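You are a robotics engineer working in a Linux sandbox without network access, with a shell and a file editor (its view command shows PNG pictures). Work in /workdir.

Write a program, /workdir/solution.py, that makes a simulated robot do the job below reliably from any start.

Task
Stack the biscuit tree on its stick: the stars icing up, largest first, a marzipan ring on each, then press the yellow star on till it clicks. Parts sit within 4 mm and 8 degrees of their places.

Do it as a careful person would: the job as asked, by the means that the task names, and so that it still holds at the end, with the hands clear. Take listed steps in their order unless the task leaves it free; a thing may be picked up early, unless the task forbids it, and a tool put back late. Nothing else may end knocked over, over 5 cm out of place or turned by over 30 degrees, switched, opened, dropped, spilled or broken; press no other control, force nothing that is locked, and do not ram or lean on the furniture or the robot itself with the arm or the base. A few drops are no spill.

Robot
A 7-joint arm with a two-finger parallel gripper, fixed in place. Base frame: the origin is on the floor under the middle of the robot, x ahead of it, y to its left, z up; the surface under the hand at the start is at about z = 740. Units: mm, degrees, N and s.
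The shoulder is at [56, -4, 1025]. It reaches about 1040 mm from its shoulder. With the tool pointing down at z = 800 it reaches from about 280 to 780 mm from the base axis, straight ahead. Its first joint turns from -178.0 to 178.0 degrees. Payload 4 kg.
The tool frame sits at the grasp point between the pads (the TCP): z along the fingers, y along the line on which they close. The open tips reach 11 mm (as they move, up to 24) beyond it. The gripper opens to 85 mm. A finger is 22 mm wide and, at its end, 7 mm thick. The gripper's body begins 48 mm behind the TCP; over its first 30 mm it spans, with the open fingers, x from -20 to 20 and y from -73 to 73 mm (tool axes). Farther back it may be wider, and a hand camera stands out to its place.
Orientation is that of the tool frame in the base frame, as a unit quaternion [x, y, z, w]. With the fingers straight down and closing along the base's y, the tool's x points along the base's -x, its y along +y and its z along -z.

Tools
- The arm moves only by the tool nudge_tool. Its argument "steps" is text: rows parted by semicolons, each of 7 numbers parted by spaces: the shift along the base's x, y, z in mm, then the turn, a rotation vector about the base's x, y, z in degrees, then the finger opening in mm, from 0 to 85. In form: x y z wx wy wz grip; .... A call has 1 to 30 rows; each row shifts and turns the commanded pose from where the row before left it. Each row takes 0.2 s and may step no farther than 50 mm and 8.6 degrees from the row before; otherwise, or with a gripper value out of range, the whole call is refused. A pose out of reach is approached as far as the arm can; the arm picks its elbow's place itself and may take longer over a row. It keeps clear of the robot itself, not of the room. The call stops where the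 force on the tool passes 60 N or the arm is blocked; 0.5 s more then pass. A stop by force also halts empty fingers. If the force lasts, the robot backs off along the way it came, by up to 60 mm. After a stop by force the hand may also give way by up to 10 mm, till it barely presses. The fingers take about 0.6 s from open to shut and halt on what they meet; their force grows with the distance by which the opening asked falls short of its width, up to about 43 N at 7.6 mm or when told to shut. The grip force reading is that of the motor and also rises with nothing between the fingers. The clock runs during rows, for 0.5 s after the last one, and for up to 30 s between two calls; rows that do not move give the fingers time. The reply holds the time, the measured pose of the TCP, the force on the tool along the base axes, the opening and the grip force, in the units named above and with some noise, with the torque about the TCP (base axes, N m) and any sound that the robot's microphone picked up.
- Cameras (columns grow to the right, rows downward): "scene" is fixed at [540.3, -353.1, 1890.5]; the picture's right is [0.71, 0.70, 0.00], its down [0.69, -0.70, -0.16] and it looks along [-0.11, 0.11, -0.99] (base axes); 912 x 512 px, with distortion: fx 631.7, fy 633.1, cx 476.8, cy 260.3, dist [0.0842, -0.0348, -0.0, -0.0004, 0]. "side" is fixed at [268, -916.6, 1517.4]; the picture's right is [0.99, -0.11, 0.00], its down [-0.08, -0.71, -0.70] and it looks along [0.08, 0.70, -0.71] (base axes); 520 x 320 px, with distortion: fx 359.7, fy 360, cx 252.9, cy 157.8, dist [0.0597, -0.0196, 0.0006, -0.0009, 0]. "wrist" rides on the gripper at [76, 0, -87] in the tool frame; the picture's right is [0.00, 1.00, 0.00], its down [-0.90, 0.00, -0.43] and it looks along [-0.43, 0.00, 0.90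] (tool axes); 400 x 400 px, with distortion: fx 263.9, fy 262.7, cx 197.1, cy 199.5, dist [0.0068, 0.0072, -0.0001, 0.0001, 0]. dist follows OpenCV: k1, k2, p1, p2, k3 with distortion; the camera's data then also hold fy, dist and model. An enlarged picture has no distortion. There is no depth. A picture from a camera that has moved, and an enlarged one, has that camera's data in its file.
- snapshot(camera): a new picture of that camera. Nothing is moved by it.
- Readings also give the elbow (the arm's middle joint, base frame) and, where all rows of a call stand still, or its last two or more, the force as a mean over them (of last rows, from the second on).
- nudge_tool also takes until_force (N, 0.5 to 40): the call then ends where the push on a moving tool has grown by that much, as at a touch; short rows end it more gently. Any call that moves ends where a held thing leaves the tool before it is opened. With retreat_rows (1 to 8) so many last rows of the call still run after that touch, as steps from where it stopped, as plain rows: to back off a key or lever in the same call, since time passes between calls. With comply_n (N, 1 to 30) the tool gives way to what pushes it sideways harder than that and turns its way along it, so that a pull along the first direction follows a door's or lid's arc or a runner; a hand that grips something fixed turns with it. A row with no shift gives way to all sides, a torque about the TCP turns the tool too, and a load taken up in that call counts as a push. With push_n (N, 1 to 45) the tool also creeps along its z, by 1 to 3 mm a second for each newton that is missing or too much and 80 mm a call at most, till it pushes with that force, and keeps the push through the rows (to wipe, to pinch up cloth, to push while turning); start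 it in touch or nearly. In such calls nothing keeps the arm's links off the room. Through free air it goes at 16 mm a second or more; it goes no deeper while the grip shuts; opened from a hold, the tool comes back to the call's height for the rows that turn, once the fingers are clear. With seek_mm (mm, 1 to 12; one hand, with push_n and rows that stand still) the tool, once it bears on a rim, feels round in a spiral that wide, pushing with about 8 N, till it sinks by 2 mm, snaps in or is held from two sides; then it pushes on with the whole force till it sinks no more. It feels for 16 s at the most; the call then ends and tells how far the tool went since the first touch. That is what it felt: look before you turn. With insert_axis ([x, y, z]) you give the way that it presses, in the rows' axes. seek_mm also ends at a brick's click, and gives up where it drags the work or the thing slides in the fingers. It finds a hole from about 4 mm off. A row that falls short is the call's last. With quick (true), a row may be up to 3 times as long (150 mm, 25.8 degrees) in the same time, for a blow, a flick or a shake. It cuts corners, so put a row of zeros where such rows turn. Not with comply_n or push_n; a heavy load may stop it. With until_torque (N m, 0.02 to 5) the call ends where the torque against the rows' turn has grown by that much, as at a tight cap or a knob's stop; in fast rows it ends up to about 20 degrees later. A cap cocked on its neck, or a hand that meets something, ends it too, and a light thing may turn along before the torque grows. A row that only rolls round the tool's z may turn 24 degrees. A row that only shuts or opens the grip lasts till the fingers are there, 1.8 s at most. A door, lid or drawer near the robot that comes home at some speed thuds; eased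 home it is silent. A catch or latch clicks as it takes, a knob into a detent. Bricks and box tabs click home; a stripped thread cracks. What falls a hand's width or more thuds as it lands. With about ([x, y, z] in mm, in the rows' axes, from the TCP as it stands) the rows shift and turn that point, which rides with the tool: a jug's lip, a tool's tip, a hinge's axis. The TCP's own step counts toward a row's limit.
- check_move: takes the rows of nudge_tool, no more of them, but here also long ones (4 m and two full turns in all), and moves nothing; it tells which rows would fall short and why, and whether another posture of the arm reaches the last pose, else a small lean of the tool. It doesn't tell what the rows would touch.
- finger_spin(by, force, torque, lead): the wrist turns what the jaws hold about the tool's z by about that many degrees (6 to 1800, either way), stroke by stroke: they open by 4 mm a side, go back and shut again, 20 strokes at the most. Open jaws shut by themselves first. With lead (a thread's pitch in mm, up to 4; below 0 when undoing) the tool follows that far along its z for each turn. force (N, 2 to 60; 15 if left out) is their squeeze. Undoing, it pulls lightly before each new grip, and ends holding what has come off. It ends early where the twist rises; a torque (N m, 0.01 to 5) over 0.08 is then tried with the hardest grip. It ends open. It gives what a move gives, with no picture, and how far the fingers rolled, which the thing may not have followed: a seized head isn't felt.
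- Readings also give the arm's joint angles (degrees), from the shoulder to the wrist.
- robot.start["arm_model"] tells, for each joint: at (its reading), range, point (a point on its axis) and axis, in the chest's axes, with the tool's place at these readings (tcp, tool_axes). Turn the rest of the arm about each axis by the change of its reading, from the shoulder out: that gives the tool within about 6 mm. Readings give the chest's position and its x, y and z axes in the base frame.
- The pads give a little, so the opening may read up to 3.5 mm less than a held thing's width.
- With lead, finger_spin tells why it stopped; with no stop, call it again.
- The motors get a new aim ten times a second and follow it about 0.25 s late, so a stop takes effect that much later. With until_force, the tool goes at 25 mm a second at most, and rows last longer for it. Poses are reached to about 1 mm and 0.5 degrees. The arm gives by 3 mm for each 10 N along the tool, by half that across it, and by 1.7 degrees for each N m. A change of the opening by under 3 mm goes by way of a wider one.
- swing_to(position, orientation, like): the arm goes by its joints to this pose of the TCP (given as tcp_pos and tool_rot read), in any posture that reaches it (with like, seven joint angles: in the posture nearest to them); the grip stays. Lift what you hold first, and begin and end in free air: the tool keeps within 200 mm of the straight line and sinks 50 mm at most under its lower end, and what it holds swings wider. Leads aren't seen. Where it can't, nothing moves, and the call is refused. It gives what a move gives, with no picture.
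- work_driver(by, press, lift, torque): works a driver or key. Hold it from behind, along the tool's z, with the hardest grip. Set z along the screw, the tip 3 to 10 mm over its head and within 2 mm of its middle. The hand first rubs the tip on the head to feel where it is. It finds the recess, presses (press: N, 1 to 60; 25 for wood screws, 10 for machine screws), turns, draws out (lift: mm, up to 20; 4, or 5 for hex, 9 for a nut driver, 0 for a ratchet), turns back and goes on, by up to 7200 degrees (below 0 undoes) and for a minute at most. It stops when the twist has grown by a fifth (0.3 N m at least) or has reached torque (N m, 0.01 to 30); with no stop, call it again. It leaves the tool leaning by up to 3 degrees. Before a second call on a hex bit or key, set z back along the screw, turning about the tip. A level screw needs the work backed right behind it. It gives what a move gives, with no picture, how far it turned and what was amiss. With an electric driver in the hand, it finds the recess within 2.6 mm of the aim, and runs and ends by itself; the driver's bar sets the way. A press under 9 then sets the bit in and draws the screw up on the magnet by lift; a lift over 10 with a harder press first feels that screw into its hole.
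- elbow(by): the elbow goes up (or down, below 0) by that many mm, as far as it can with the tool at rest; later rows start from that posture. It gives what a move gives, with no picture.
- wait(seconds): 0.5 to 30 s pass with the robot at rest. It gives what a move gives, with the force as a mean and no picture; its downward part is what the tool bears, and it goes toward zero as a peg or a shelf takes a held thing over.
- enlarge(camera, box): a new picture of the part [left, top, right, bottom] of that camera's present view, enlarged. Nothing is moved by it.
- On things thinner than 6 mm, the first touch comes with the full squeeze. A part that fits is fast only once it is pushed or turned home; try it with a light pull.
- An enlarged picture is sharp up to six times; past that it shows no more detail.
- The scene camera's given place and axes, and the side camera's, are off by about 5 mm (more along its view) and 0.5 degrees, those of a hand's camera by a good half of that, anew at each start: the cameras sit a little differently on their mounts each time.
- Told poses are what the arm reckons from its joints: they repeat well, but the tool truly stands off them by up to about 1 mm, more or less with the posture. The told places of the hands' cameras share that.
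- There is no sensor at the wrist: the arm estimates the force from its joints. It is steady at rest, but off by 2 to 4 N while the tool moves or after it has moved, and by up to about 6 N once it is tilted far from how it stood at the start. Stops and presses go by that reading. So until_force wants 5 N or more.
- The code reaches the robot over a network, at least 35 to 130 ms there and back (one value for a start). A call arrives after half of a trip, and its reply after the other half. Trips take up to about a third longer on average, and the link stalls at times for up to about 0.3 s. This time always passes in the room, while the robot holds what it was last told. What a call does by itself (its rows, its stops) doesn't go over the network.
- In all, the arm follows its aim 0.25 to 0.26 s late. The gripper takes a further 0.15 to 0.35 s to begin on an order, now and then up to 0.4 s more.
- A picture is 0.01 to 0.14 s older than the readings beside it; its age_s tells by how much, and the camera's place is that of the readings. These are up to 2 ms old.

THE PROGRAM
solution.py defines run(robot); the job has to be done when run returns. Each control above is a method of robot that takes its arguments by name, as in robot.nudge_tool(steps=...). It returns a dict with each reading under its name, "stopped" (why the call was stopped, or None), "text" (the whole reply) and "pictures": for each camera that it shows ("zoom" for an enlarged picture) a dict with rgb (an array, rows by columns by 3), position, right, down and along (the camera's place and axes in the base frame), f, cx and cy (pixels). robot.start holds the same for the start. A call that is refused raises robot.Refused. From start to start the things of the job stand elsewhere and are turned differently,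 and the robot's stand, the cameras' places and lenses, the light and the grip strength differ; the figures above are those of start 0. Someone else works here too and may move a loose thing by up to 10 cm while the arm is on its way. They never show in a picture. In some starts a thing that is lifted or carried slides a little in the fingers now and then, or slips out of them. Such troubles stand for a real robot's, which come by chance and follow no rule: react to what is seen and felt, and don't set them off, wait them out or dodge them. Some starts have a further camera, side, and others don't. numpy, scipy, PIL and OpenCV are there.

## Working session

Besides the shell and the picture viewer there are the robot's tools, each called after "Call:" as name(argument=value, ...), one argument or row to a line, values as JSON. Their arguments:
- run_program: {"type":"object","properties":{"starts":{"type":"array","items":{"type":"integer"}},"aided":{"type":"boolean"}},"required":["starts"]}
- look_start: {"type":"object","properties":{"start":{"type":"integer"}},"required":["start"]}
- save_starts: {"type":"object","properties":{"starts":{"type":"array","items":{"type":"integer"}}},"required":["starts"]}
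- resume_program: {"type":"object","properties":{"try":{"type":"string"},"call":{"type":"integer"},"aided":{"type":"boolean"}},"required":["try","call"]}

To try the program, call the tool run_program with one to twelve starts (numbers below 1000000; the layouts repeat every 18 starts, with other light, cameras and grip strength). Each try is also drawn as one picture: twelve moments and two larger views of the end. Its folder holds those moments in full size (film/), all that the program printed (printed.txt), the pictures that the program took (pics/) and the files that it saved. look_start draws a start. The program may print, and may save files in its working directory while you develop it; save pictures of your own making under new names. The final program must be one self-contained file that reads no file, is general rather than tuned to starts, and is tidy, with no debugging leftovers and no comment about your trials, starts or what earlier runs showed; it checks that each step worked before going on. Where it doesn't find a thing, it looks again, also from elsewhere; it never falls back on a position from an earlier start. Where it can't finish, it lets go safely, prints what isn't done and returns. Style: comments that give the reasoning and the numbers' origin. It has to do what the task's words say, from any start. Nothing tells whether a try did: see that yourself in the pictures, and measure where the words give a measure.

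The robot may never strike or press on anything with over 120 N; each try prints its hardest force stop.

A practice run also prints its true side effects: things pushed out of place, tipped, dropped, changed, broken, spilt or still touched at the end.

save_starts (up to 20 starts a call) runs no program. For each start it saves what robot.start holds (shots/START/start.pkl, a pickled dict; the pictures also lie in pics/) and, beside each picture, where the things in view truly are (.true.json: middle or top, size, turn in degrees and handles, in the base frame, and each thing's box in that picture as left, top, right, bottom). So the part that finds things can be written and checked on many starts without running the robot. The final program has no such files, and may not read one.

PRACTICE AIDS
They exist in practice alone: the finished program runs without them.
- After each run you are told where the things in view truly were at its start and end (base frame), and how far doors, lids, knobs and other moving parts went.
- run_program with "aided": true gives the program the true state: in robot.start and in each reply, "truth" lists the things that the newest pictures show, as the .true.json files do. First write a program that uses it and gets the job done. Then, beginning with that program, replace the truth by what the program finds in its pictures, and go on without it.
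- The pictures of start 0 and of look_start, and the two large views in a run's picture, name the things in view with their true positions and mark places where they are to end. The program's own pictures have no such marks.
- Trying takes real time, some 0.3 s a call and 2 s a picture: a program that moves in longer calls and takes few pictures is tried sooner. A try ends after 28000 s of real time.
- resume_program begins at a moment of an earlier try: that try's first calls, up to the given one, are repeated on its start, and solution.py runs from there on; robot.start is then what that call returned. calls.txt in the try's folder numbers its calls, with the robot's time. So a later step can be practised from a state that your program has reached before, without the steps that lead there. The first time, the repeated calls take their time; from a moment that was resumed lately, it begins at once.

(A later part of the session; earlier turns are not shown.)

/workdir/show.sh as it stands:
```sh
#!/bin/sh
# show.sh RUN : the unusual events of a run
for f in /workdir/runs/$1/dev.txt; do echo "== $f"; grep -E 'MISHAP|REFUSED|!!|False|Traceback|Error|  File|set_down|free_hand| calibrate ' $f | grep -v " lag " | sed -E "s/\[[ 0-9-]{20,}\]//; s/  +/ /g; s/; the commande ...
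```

Call:
run_program(
  starts=[36,38,39,40,43,44,46,47,50,52],
)

```text
start 36: the program ran to its end; ended at 753 s after 555 calls; force stops 0; side effects: none; picture: runs/033_start36/film.png
truly, at the start (base frame, mm): tree stand middle [581.0, -171.0, 834.0], turned -133.0 degrees; star biscuit middle [693.0, 188.0, 759.0], turned 152.0 degrees; marzipan ring middle [579.0, 142.0, 746.0], turned -81.0 degrees; star biscuit middle [238.0, -354.0, 755.0], turned 146.0 degrees; marzipan ring middle [563.0, -264.0, 746.0], turned -74.0 degrees; star biscuit middle [595.0, -459.0, 745.0], turned 164.0 degrees; marzipan ring middle [861.0, 36.0, 746.0], turned 78.0 degrees; star biscuit middle [685.0, -55.0, 763.0], turned 11.0 degrees; marzipan ring middle [341.0, -267.0, 764.0], turned -77.0 degrees; star biscuit middle [462.0, -515.0, 745.0], turned -29.0 degrees; marzipan ring middle [474.0, -102.0, 746.0], turned -86.0 degrees; star biscuit middle [858.0, -54.0, 761.0], turned -135.0 degrees; marzipan ring middle [373.0, -211.0, 764.0], turned -168.0 degrees; star biscuit middle [757.0, -199.0, 745.0], turned -79.0 degrees; marzipan ring middle [323.0, -125.0, 746.0], turned -148.0 degrees; sugar star middle [650.0, -266.0, 763.0], turned 59.0 degrees
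truly, at the end (base frame, mm): tree stand middle [581.0, -171.0, 834.0], turned -133.0 degrees; star biscuit middle [581.0, -171.0, 765.0], turned 150.0 degrees; marzipan ring middle [581.0, -171.0, 907.0], turned -166.0 degrees; star biscuit middle [582.0, -172.0, 787.0], turned 165.0 degrees; marzipan ring middle [581.0, -172.0, 798.0], turned -114.0 degrees; star biscuit middle [581.0, -171.0, 809.0], turned 135.0 degrees; marzipan ring middle [581.0, -171.0, 885.0], turned 66.0 degrees; star biscuit middle [582.0, -171.0, 830.0], turned -15.0 degrees; marzipan ring middle [581.0, -171.0, 841.0], turned 141.0 degrees; star biscuit middle [582.0, -171.0, 852.0], turned -74.0 degrees; marzipan ring middle [582.0, -171.0, 819.0], turned -39.0 degrees; star biscuit middle [581.0, -172.0, 874.0], turned -92.0 degrees; marzipan ring middle [581.0, -172.0, 776.0], turned 158.0 degrees; star biscuit middle [581.0, -172.0, 896.0], turned -120.0 degrees; marzipan ring middle [581.0, -171.0, 863.0], turned 30.0 degrees; sugar star middle [581.0, -171.0, 939.0], turned 15.0 degrees
stacked 15 real 706 cpu 49

start 38: the program ran to its end; ended at 788 s after 586 calls; force stops 0; side effects: none; picture: runs/033_start38/film.png
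truly, at the start (base frame, mm): tree stand middle [610.0, -116.0, 834.0], turned -129.0 degrees; star biscuit middle [802.0, -183.0, 745.0], turned 92.0 degrees; marzipan ring middle [821.0, 20.0, 764.0], turned 115.0 degrees; star biscuit middle [379.0, -416.0, 763.0], turned 47.0 degrees; marzipan ring middle [488.0, -6.0, 746.0], turned 19.0 degrees; star biscuit middle [580.0, -495.0, 756.0], turned -66.0 degrees; marzipan ring middle [534.0, 59.0, 746.0], turned -48.0 degrees; star biscuit middle [899.0, 82.0, 762.0], turned -58.0 degrees; marzipan ring middle [454.0, -164.0, 746.0], turned -9.0 degrees; star biscuit middle [420.0, -519.0, 761.0], turned -66.0 degrees; marzipan ring middle [511.0, -301.0, 764.0], turned 117.0 degrees; star biscuit middle [893.0, -55.0, 763.0], turned -89.0 degrees; marzipan ring middle [470.0, -79.0, 746.0], turned 164.0 degrees; star biscuit middle [768.0, -24.0, 763.0], turned -77.0 degrees; marzipan ring middle [341.0, -268.0, 764.0], turned -119.0 degrees; sugar star middle [220.0, -257.0, 763.0], turned 118.0 degrees
truly, at the end (base frame, mm): tree stand middle [610.0, -116.0, 834.0], turned -129.0 degrees; star biscuit middle [610.0, -116.0, 765.0], turned 75.0 degrees; marzipan ring middle [610.0, -115.0, 885.0], turned 163.0 degrees; star biscuit middle [611.0, -115.0, 787.0], turned 120.0 degrees; marzipan ring middle [610.0, -115.0, 841.0], turned -152.0 degrees; star biscuit middle [610.0, -116.0, 809.0], turned -45.0 degrees; marzipan ring middle [610.0, -116.0, 819.0], turned 96.0 degrees; star biscuit middle [609.0, -116.0, 830.0], turned -30.0 degrees; marzipan ring middle [610.0, -116.0, 863.0], turned -21.0 degrees; star biscuit middle [610.0, -116.0, 852.0], turned 165.0 degrees; marzipan ring middle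 [610.0, -115.0, 776.0], turned -38.0 degrees; star biscuit middle [610.0, -116.0, 874.0], turned 0.0 degrees; marzipan ring middle [610.0, -116.0, 798.0], turned 9.0 degrees; star biscuit middle [610.0, -115.0, 896.0], turned 45.0 degrees; marzipan ring middle [610.0, -116.0, 907.0], turned 144.0 degrees; sugar star middle [610.0, -116.0, 939.0], turned 90.0 degrees
stacked 15 real 780 cpu 53

start 39: the program ran to its end; ended at 512 s after 331 calls; force stops 0; side effects: tree star0 broken; picture: runs/033_start39/film.png
truly, at the start (base frame, mm): tree stand middle [625.0, -100.0, 834.0], turned -126.0 degrees; star biscuit middle [779.0, -10.0, 763.0], turned -134.0 degrees; marzipan ring middle [647.0, 197.0, 746.0], turned -90.0 degrees; star biscuit middle [512.0, 7.0, 745.0], turned 142.0 degrees; marzipan ring middle [466.0, -88.0, 746.0], turned 140.0 degrees; star biscuit middle [473.0, -296.0, 763.0], turned 144.0 degrees; marzipan ring middle [730.0, 204.0, 764.0], turned -55.0 degrees; star biscuit middle [846.0, 174.0, 755.0], turned -48.0 degrees; marzipan ring middle [672.0, -224.0, 746.0], turned 103.0 degrees; star biscuit middle [302.0, -338.0, 763.0], turned -148.0 degrees; marzipan ring middle [242.0, -182.0, 746.0], turned -38.0 degrees; star biscuit middle [684.0, 98.0, 763.0], turned -145.0 degrees; marzipan ring middle [345.0, -252.0, 764.0], turned 73.0 degrees; star biscuit middle [868.0, -103.0, 745.0], turned 77.0 degrees; marzipan ring middle [426.0, -377.0, 764.0], turned 36.0 degrees; sugar star middle [608.0, -342.0, 763.0], turned -146.0 degrees
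truly, at the end (base frame, mm): tree stand middle [625.0, -100.0, 834.0], turned -126.0 degrees; star biscuit middle [-3993.0, 8168.0, -59995.0], turned -15.0 degrees; marzipan ring middle [647.0, 197.0, 746.0], turned -90.0 degrees; star biscuit middle [512.0, 7.0, 745.0], turned 142.0 degrees; marzipan ring middle [466.0, -88.0, 746.0], turned 140.0 degrees; star biscuit middle [473.0, -296.0, 763.0], turned 144.0 degrees; marzipan ring middle [730.0, 204.0, 764.0], turned -55.0 degrees; star biscuit middle [846.0, 174.0, 755.0], turned -48.0 degrees; marzipan ring middle [672.0, -224.0, 746.0], turned 103.0 degrees; star biscuit middle [302.0, -338.0, 763.0], turned -148.0 degrees; marzipan ring middle [242.0, -182.0, 746.0], turned -38.0 degrees; star biscuit middle [684.0, 98.0, 763.0], turned -145.0 degrees; marzipan ring middle [345.0, -252.0, 764.0], turned 73.0 degrees; star biscuit middle [868.0, -103.0, 745.0], turned 77.0 degrees; marzipan ring middle [426.0, -377.0, 764.0], turned 36.0 degrees; sugar star middle [608.0, -342.0, 763.0], turned -146.0 degrees
stacked 0 real 496 cpu 75

start 40: the program ran to its end; ended at 798 s after 600 calls; force stops 0; side effects: none; picture: runs/033_start40/film.png
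truly, at the start (base frame, mm): tree stand middle [541.0, -293.0, 834.0], turned -136.0 degrees; star biscuit middle [732.0, -258.0, 760.0], turned -57.0 degrees; marzipan ring middle [704.0, 66.0, 746.0], turned 162.0 degrees; star biscuit middle [473.0, -149.0, 745.0], turned -135.0 degrees; marzipan ring middle [809.0, -52.0, 746.0], turned 11.0 degrees; star biscuit middle [338.0, -307.0, 758.0], turned 83.0 degrees; marzipan ring middle [791.0, -124.0, 764.0], turned 34.0 degrees; star biscuit middle [645.0, -33.0, 763.0], turned -43.0 degrees; marzipan ring middle [584.0, -191.0, 746.0], turned -129.0 degrees; star biscuit middle [315.0, -654.0, 754.0], turned 18.0 degrees; marzipan ring middle [147.0, -358.0, 746.0], turned 74.0 degrees; star biscuit middle [667.0, -364.0, 745.0], turned -86.0 degrees; marzipan ring middle [398.0, -391.0, 764.0], turned -140.0 degrees; star biscuit middle [608.0, 58.0, 757.0], turned 146.0 degrees; marzipan ring middle [170.0, -433.0, 746.0], turned 68.0 degrees; sugar star middle [582.0, -402.0, 763.0], turned 55.0 degrees
truly, at the end (base frame, mm): tree stand middle [541.0, -293.0, 834.0], turned -136.0 degrees; star biscuit middle [542.0, -293.0, 765.0], turned 0.0 degrees; marzipan ring middle [542.0, -294.0, 863.0], turned 161.0 degrees; star biscuit middle [541.0, -293.0, 787.0], turned -165.0 degrees; marzipan ring middle [542.0, -293.0, 841.0], turned 39.0 degrees; star biscuit middle [542.0, -294.0, 809.0], turned 30.0 degrees; marzipan ring middle [542.0, -294.0, 798.0], turned 54.0 degrees; star biscuit middle [542.0, -294.0, 830.0], turned -61.0 degrees; marzipan ring middle [541.0, -293.0, 907.0], turned -120.0 degrees; star biscuit middle [541.0, -294.0, 852.0], turned 30.0 degrees; marzipan ring middle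 [542.0, -293.0, 885.0], turned 96.0 degrees; star biscuit middle [541.0, -293.0, 874.0], turned -30.0 degrees; marzipan ring middle [542.0, -293.0, 776.0], turned -115.0 degrees; star biscuit middle [541.0, -294.0, 896.0], turned 30.0 degrees; marzipan ring middle [541.0, -294.0, 819.0], turned 3.0 degrees; sugar star middle [541.0, -293.0, 939.0], turned 90.0 degrees
stacked 15 real 789 cpu 58

start 43: the program ran to its end; ended at 811 s after 580 calls; force stops 0; side effects: none; picture: runs/033_start43/film.png
truly, at the start (base frame, mm): tree stand middle [562.0, -200.0, 834.0], turned -146.0 degrees; star biscuit middle [818.0, -100.0, 758.0], turned -87.0 degrees; marzipan ring middle [455.0, -148.0, 746.0], turned -150.0 degrees; star biscuit middle [361.0, -329.0, 763.0], turned 138.0 degrees; marzipan ring middle [452.0, -21.0, 746.0], turned 77.0 degrees; star biscuit middle [518.0, -417.0, 757.0], turned -120.0 degrees; marzipan ring middle [527.0, -71.0, 746.0], turned 122.0 degrees; star biscuit middle [736.0, 110.0, 761.0], turned -44.0 degrees; marzipan ring middle [373.0, -504.0, 764.0], turned 4.0 degrees; star biscuit middle [232.0, -448.0, 745.0], turned -16.0 degrees; marzipan ring middle [366.0, -176.0, 751.0], turned 133.0 degrees; star biscuit middle [679.0, 192.0, 745.0], turned -32.0 degrees; marzipan ring middle [436.0, -279.0, 764.0], turned -158.0 degrees; star biscuit middle [720.0, -253.0, 745.0], turned -156.0 degrees; marzipan ring middle [394.0, -142.0, 746.0], turned 41.0 degrees; sugar star middle [174.0, -290.0, 763.0], turned 63.0 degrees
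truly, at the end (base frame, mm): tree stand middle [562.0, -200.0, 834.0], turned -146.0 degrees; star biscuit middle [563.0, -200.0, 765.0], turned -45.0 degrees; marzipan ring middle [563.0, -200.0, 776.0], turned -121.0 degrees; star biscuit middle [562.0, -201.0, 787.0], turned 165.0 degrees; marzipan ring middle [562.0, -201.0, 841.0], turned 69.0 degrees; star biscuit middle [562.0, -200.0, 809.0], turned -60.0 degrees; marzipan ring middle [562.0, -200.0, 863.0], turned 87.0 degrees; star biscuit middle [562.0, -201.0, 830.0], turned -44.0 degrees; marzipan ring middle [562.0, -200.0, 885.0], turned -148.0 degrees; star biscuit middle [563.0, -200.0, 852.0], turned -150.0 degrees; marzipan ring middle [562.0, -200.0, 907.0], turned -86.0 degrees; star biscuit middle [563.0, -200.0, 874.0], turned 105.0 degrees; marzipan ring middle [563.0, -200.0, 798.0], turned 30.0 degrees; star biscuit middle [563.0, -200.0, 896.0], turned 165.0 degrees; marzipan ring middle [563.0, -200.0, 819.0], turned 39.0 degrees; sugar star middle [562.0, -200.0, 939.0], turned -120.0 degrees
stacked 15 real 778 cpu 59

start 44: the program ran to its end; ended at 720 s after 542 calls; force stops 0; side effects: none; picture: runs/033_start44/film.png
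truly, at the start (base frame, mm): tree stand middle [612.0, -145.0, 834.0], turned -135.0 degrees; star biscuit middle [763.0, -45.0, 763.0], turned -135.0 degrees; marzipan ring middle [494.0, -90.0, 746.0], turned 13.0 degrees; star biscuit middle [410.0, -274.0, 763.0], turned -97.0 degrees; marzipan ring middle [698.0, 252.0, 746.0], turned -40.0 degrees; star biscuit middle [616.0, -329.0, 756.0], turned -149.0 degrees; marzipan ring middle [465.0, -43.0, 746.0], turned -97.0 degrees; star biscuit middle [778.0, 204.0, 754.0], turned 99.0 degrees; marzipan ring middle [322.0, -129.0, 746.0], turned 130.0 degrees; star biscuit middle [234.0, -319.0, 745.0], turned 40.0 degrees; marzipan ring middle [504.0, -200.0, 764.0], turned -23.0 degrees; star biscuit middle [581.0, 0.0, 745.0], turned -146.0 degrees; marzipan ring middle [532.0, -427.0, 746.0], turned 87.0 degrees; star biscuit middle [526.0, 72.0, 745.0], turned -73.0 degrees; marzipan ring middle [416.0, -397.0, 764.0], turned -52.0 degrees; sugar star middle [708.0, -193.0, 763.0], turned 67.0 degrees
truly, at the end (base frame, mm): tree stand middle [612.0, -145.0, 834.0], turned -135.0 degrees; star biscuit middle [611.0, -146.0, 765.0], turned -15.0 degrees; marzipan ring middle [611.0, -145.0, 863.0], turned -162.0 degrees; star biscuit middle [611.0, -145.0, 787.0], turned -90.0 degrees; marzipan ring middle [611.0, -145.0, 907.0], turned 102.0 degrees; star biscuit middle [611.0, -145.0, 809.0], turned -15.0 degrees; marzipan ring middle [612.0, -145.0, 841.0], turned -128.0 degrees; star biscuit middle [612.0, -146.0, 830.0], turned 165.0 degrees; marzipan ring middle [611.0, -145.0, 885.0], turned 90.0 degrees; star biscuit middle [612.0, -144.0, 852.0], turned -90.0 degrees; marzipan ring middle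 [612.0, -145.0, 819.0], turned 3.0 degrees; star biscuit middle [612.0, -145.0, 874.0], turned -165.0 degrees; marzipan ring middle [612.0, -145.0, 776.0], turned 162.0 degrees; star biscuit middle [611.0, -145.0, 896.0], turned -120.0 degrees; marzipan ring middle [612.0, -145.0, 798.0], turned 168.0 degrees; sugar star middle [612.0, -145.0, 939.0], turned 60.0 degrees
stacked 15 real 680 cpu 48

start 46: the program ran to its end; ended at 870 s after 598 calls; force stops 0; side effects: none; picture: runs/033_start46/film.png
truly, at the start (base frame, mm): tree stand middle [362.0, -481.0, 834.0], turned 86.0 degrees; star biscuit middle [548.0, -608.0, 763.0], turned -164.0 degrees; marzipan ring middle [735.0, -515.0, 746.0], turned -71.0 degrees; star biscuit middle [114.0, -481.0, 763.0], turned -157.0 degrees; marzipan ring middle [390.0, -599.0, 746.0], turned 14.0 degrees; star biscuit middle [260.0, -685.0, 745.0], turned -90.0 degrees; marzipan ring middle [474.0, -375.0, 746.0], turned -55.0 degrees; star biscuit middle [610.0, -469.0, 763.0], turned 169.0 degrees; marzipan ring middle [430.0, -657.0, 746.0], turned -55.0 degrees; star biscuit middle [-9.0, -534.0, 745.0], turned -105.0 degrees; marzipan ring middle [471.0, -519.0, 746.0], turned 94.0 degrees; star biscuit middle [717.0, -612.0, 759.0], turned -161.0 degrees; marzipan ring middle [291.0, -337.0, 746.0], turned 24.0 degrees; star biscuit middle [688.0, -326.0, 745.0], turned 83.0 degrees; marzipan ring middle [119.0, -662.0, 746.0], turned 175.0 degrees; sugar star middle [30.0, -430.0, 763.0], turned 89.0 degrees
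truly, at the end (base frame, mm): tree stand middle [362.0, -481.0, 834.0], turned 86.0 degrees; star biscuit middle [361.0, -481.0, 765.0], turned -150.0 degrees; marzipan ring middle [362.0, -481.0, 863.0], turned 177.0 degrees; star biscuit middle [361.0, -481.0, 787.0], turned -120.0 degrees; marzipan ring middle [362.0, -481.0, 798.0], turned -107.0 degrees; star biscuit middle [363.0, -482.0, 809.0], turned -60.0 degrees; marzipan ring middle [362.0, -482.0, 841.0], turned 3.0 degrees; star biscuit middle [362.0, -482.0, 830.0], turned 135.0 degrees; marzipan ring middle [363.0, -481.0, 819.0], turned -163.0 degrees; star biscuit middle [362.0, -481.0, 852.0], turned 150.0 degrees; marzipan ring middle [362.0, -481.0, 907.0], turned 120.0 degrees; star biscuit middle [362.0, -481.0, 874.0], turned 75.0 degrees; marzipan ring middle [362.0, -480.0, 776.0], turned -133.0 degrees; star biscuit middle [362.0, -482.0, 896.0], turned 29.0 degrees; marzipan ring middle [363.0, -480.0, 885.0], turned 174.0 degrees; sugar star middle [362.0, -481.0, 939.0], turned -135.0 degrees
stacked 15 real 794 cpu 55

start 47: the program ran to its end; ended at 367 s after 201 calls; force stops 0; side effects: tree star0 broken; picture: runs/033_start47/film.png
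truly, at the start (base frame, mm): tree stand middle [579.0, -183.0, 834.0], turned -132.0 degrees; star biscuit middle [488.0, -40.0, 745.0], turned -50.0 degrees; marzipan ring middle [685.0, 37.0, 764.0], turned 123.0 degrees; star biscuit middle [213.0, -394.0, 755.0], turned 135.0 degrees; marzipan ring middle [987.0, -5.0, 746.0], turned -11.0 degrees; star biscuit middle [504.0, -399.0, 763.0], turned 141.0 degrees; marzipan ring middle [379.0, -88.0, 746.0], turned 64.0 degrees; star biscuit middle [870.0, -53.0, 763.0], turned -44.0 degrees; marzipan ring middle [290.0, -220.0, 764.0], turned -139.0 degrees; star biscuit middle [303.0, -468.0, 759.0], turned 124.0 degrees; marzipan ring middle [419.0, -487.0, 746.0], turned -82.0 degrees; star biscuit middle [773.0, 138.0, 755.0], turned -103.0 degrees; marzipan ring middle [368.0, -201.0, 764.0], turned -81.0 degrees; star biscuit middle [441.0, -150.0, 745.0], turned -57.0 degrees; marzipan ring middle [182.0, -267.0, 746.0], turned -67.0 degrees; sugar star middle [361.0, -416.0, 781.0], turned -79.0 degrees
truly, at the end (base frame, mm): tree stand middle [577.0, -186.0, 834.0], turned -132.0 degrees; star biscuit middle [-4029.0, 8133.0, -59995.0], turned -15.0 degrees; marzipan ring middle [685.0, 37.0, 764.0], turned 123.0 degrees; star biscuit middle [213.0, -394.0, 755.0], turned 135.0 degrees; marzipan ring middle [987.0, -5.0, 746.0], turned -11.0 degrees; star biscuit middle [504.0, -399.0, 763.0], turned 141.0 degrees; marzipan ring middle [379.0, -88.0, 746.0], turned 64.0 degrees; star biscuit middle [870.0, -53.0, 763.0], turned -44.0 degrees; marzipan ring middle [290.0, -220.0, 764.0], turned -139.0 degrees; star biscuit middle [303.0, -468.0, 759.0], turned 124.0 degrees; marzipan ring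 middle [419.0, -487.0, 746.0], turned -82.0 degrees; star biscuit middle [773.0, 138.0, 755.0], turned -103.0 degrees; marzipan ring middle [368.0, -201.0, 764.0], turned -81.0 degrees; star biscuit middle [441.0, -150.0, 745.0], turned -57.0 degrees; marzipan ring middle [182.0, -267.0, 746.0], turned -67.0 degrees; sugar star middle [361.0, -416.0, 781.0], turned -79.0 degrees
stacked 0 real 354 cpu 77

start 50: the program ran to its end; ended at 747 s after 544 calls; force stops 0; side effects: none; picture: runs/033_start50/film.png
truly, at the start (base frame, mm): tree stand middle [569.0, -273.0, 834.0], turned -137.0 degrees; star biscuit middle [756.0, -364.0, 745.0], turned 36.0 degrees; marzipan ring middle [721.0, 133.0, 746.0], turned 13.0 degrees; star biscuit middle [340.0, -498.0, 763.0], turned 75.0 degrees; marzipan ring middle [749.0, 98.0, 746.0], turned 116.0 degrees; star biscuit middle [608.0, -497.0, 755.0], turned -57.0 degrees; marzipan ring middle [646.0, -47.0, 764.0], turned -18.0 degrees; star biscuit middle [815.0, -65.0, 763.0], turned -158.0 degrees; marzipan ring middle [288.0, -317.0, 746.0], turned -6.0 degrees; star biscuit middle [414.0, -595.0, 763.0], turned 62.0 degrees; marzipan ring middle [455.0, -223.0, 746.0], turned 52.0 degrees; star biscuit middle [540.0, -86.0, 745.0], turned 126.0 degrees; marzipan ring middle [315.0, -195.0, 746.0], turned 93.0 degrees; star biscuit middle [943.0, -156.0, 745.0], turned -158.0 degrees; marzipan ring middle [192.0, -424.0, 746.0], turned 24.0 degrees; sugar star middle [458.0, -318.0, 781.0], turned 98.0 degrees
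truly, at the end (base frame, mm): tree stand middle [569.0, -273.0, 834.0], turned -137.0 degrees; star biscuit middle [569.0, -273.0, 765.0], turned 60.0 degrees; marzipan ring middle [569.0, -273.0, 885.0], turned 7.0 degrees; star biscuit middle [568.0, -273.0, 787.0], turned 120.0 degrees; marzipan ring middle [569.0, -273.0, 863.0], turned 102.0 degrees; star biscuit middle [569.0, -274.0, 809.0], turned 0.0 degrees; marzipan ring middle [568.0, -273.0, 776.0], turned -16.0 degrees; star biscuit middle [569.0, -274.0, 830.0], turned -165.0 degrees; marzipan ring middle [570.0, -273.0, 841.0], turned 147.0 degrees; star biscuit middle [569.0, -274.0, 852.0], turned 0.0 degrees; marzipan ring middle [570.0, -273.0, 798.0], turned 69.0 degrees; star biscuit middle [569.0, -273.0, 874.0], turned 165.0 degrees; marzipan ring middle [569.0, -273.0, 819.0], turned -76.0 degrees; star biscuit middle [570.0, -274.0, 896.0], turned 120.0 degrees; marzipan ring middle [569.0, -274.0, 907.0], turned 106.0 degrees; sugar star middle [569.0, -273.0, 939.0], turned -75.0 degrees
stacked 15 real 695 cpu 49

start 52: the program ran to its end; ended at 739 s after 536 calls; force stops 0; side effects: none; picture: runs/033_start52/film.png
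truly, at the start (base frame, mm): tree stand middle [576.0, -322.0, 834.0], turned -135.0 degrees; star biscuit middle [723.0, -164.0, 763.0], turned 50.0 degrees; marzipan ring middle [530.0, -199.0, 751.0], turned 103.0 degrees; star biscuit middle [435.0, -474.0, 763.0], turned 55.0 degrees; marzipan ring middle [663.0, -113.0, 764.0], turned -17.0 degrees; star biscuit middle [592.0, -514.0, 755.0], turned -114.0 degrees; marzipan ring middle [544.0, -41.0, 746.0], turned -155.0 degrees; star biscuit middle [817.0, -31.0, 745.0], turned -134.0 degrees; marzipan ring middle [525.0, -437.0, 764.0], turned 83.0 degrees; star biscuit middle [314.0, -607.0, 745.0], turned -34.0 degrees; marzipan ring middle [526.0, -585.0, 746.0], turned 74.0 degrees; star biscuit middle [885.0, -250.0, 745.0], turned -74.0 degrees; marzipan ring middle [328.0, -512.0, 764.0], turned 9.0 degrees; star biscuit middle [440.0, -208.0, 745.0], turned -53.0 degrees; marzipan ring middle [491.0, -262.0, 746.0], turned -71.0 degrees; sugar star middle [246.0, -525.0, 763.0], turned 177.0 degrees
truly, at the end (base frame, mm): tree stand middle [576.0, -322.0, 834.0], turned -135.0 degrees; star biscuit middle [576.0, -321.0, 765.0], turned 0.0 degrees; marzipan ring middle [577.0, -322.0, 907.0], turned -127.0 degrees; star biscuit middle [577.0, -322.0, 787.0], turned 60.0 degrees; marzipan ring middle [577.0, -322.0, 819.0], turned -23.0 degrees; star biscuit middle [577.0, -321.0, 809.0], turned -120.0 degrees; marzipan ring middle [577.0, -322.0, 885.0], turned -60.0 degrees; star biscuit middle [576.0, -321.0, 830.0], turned 165.0 degrees; marzipan ring middle [576.0, -321.0, 776.0], turned 62.0 degrees; star biscuit middle [576.0, -322.0, 852.0], turned 0.0 degrees; marzipan ring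 middle [576.0, -322.0, 863.0], turned 78.0 degrees; star biscuit middle [577.0, -321.0, 874.0], turned -89.0 degrees; marzipan ring middle [576.0, -322.0, 841.0], turned 9.0 degrees; star biscuit middle [576.0, -321.0, 896.0], turned 15.0 degrees; marzipan ring middle [576.0, -322.0, 798.0], turned -62.0 degrees; sugar star middle [576.0, -322.0, 939.0], turned -180.0 degrees
stacked 15 real 696 cpu 52
```

```bash
cd /workdir; ./show.sh '033*' 150 | grep -vE "free_hand|add False|calibrate|heard: snap|REFUSED|sees_seated False"
```

```text
== /workdir/runs/033_start36/dev.txt
 97 #57 sinks False star108 z -5.9 slid [0.21 -0.06 1.20] tilt 1.7
 147 #105 . nudge [371.9, -215.1, 785.3] F [0.1, -1.2, 1.3] g 23.1 2.3 !! stopped in row 1: the held thing left the tool
== /workdir/runs/033_start38/dev.txt
 74 #40 MISHAP reach_for it is no longer where it was | 19_reach_for_0 green n2 m0.10 p[ 792.8 -190. 741.7] d[-8.4 -8.1 -3.2] tilt2.8
 404 #295 MISHAP over_tip it is held so that it can't go down the stick | 101_follow_stand_6 red n1 m0.87 p[ 611. -115.5 739.7] d[ 1.5 -0.3 0. ] tilt0
 420 #301 set_down None
== /workdir/runs/033_start39/dev.txt
 106 #73 sinks False star108 z -5.7 slid [0.08 -0.02 4.09] tilt 5.4
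 114 #84 sinks False star108 z -5.2 slid [0.06 -0.12 3.18] tilt 4.1
 115 #86 MISHAP over_tip it is held so that it can't go down the stick | 31_follow_stand_0 red n1 m0.76 p[ 626.2 -100.3 739.9] d[-0.2 0.2 -0. ] tilt0.
 131 #92 set_down None
 181 #132 sinks False star108 z -5.3 slid [0.31 0.17 2.63] tilt 3.5
 188 #143 sinks False star108 z -5.2 slid [0.20 0.11 2.26] tilt 3.0
 196 #154 sinks False star108 z -5.1 slid [0.24 0.04 2.90] tilt 3.8
 197 #156 MISHAP over_tip it is held so that it can't go down the stick | 51_follow_stand_0 red n1 m0.76 p[ 626.4 -100.3 739.9] d[ 0. 0.2 -0. ] tilt0.
 212 #162 set_down None
 258 #201 . nudge [615.6, -144.4, 947.0] F [0.5, 0.6, 0.4] g 48.1 0.1 !! heard: crash stopped in row 1: the held thing left the tool
 259 #202 MISHAP sight it slipped out of the fingers | 60_sight_0 green n1 m0.04 p[ 625.6 -100.9 926.1] d[-1.6 0.2 -2.7] tilt1.3
 259 #203 MISHAP sight it slipped out of the fingers | 61_sight_0 green n1 m0.04 p[ 626.7 -101.4 925.8] d[-0.5 -0.3 -2.9] tilt0.4
 507 #328 MISHAP add it is nowhere to be seen | 137_survey_0 red n1 m0.87 p[ 626.6 -100.1 739.9] d[ 0.2 0.4 -0. ] tilt0.0
== /workdir/runs/033_start40/dev.txt
 101 #61 . nudge [696.4, -243.4, 829.8] F [2.4, -0.1, -2.0] g 50.1 0.0 !! stopped in row 5: the held thing left the tool
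 103 #61 MISHAP take a move was cut short (stopped in row 5: the held thing left the tool) | 21_reach_for_0 green n2 m0.97 p[ 731.3 -258.4 759.6] d[ 1
 103 #62 MISHAP sight it slipped out of the fingers | 22_sight_0 green n1 m0.06 p[ 731. -258.3 797.8] d[-0.1 -0.1 -1.9] tilt20.0
 672 #497 sinks False ring24 z -5.4 slid [0.19 0.06 1.53] tilt 0.0
== /workdir/runs/033_start43/dev.txt
 188 #130 . nudge [397.1, -339.5, 837.3] F [1.2, 0.5, 0.9] g 48.0 0.2 !! stopped in row 7: the held thing left the tool
 191 #130 MISHAP over_tip a move was cut short (stopped in row 7: the held thing left the tool) | 48_follow_stand_2 red n1 m0.73 p[ 562.2 -199.7 740.1
 191 #131 MISHAP sight it slipped out of the fingers | 49_sight_2 green n1 m0.09 p[ 423.8 -309.3 816.9] d[-0.3 0.6 -0.4] tilt1.4
 502 #364 MISHAP reach_for it is no longer where it was | 132_reach_for_8 green n2 m0.01 p[ 233.6 -451.4 744.4] d[ 1.7 -2.8 -0.5] tilt1.0
== /workdir/runs/033_start44/dev.txt
== /workdir/runs/033_start46/dev.txt
 106 #66 MISHAP take the fingers didn't close on it properly | 19_reach_for_0 green n2 m0.95 p[ 547.9 -609.1 762.9] d[ 0.1 -0.5 0. ] tilt0.3
 408 #288 . nudge [424.9, -657.5, 767.3] F [-1.6, -2.2, 0.4] g 22.0 1.3 !! stopped in row 1: the held thing left the tool
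 646 #445 MISHAP over_tip it is held so that it can't go down the stick | 145_follow_stand_10 red n1 m0.97 p[ 362.1 -481.5 739.3] d[ 0.1 0. -0. ] tilt
 662 #451 set_down None
== /workdir/runs/033_start47/dev.txt
 113 #78 . nudge [592.3, -139.2, 797.1] F [0.6, -0.8, -0.7] g 51.2 0.1 !! heard: crash stopped in row 4: the held thing left the tool
 362 #198 MISHAP add it is nowhere to be seen | 106_survey_0 red n1 m0.59 p[ 577.6 -187.2 739.8] d[-0.2 -1.3 -0. ] tilt0.0
== /workdir/runs/033_start50/dev.txt
== /workdir/runs/033_start52/dev.txt
 220 #161 . nudge [489.5, -252.0, 765.9] F [-0.3, 0.5, 0.6] g 23.2 1.8 !! stopped in row 1: the held thing left the tool
 260 #186 MISHAP reach_for it is no longer where it was | 70_reach_for_4 green n2 m0.12 p[ 591.9 -527.8 759.7] d[ -0.1 -14.1 5. ] tilt11.1
 508 #372 . nudge [522.8, -583.7, 767.6] F [0.4, 0.2, 0.9] g 23.2 1.6 !! stopped in row 1: the held thing left the tool
 678 #489 . nudge [516.9, -200.7, 769.2] F [0.7, -0.3, -0.6] g 23.6 1.2 !! stopped in row 1: the held thing left the tool
```

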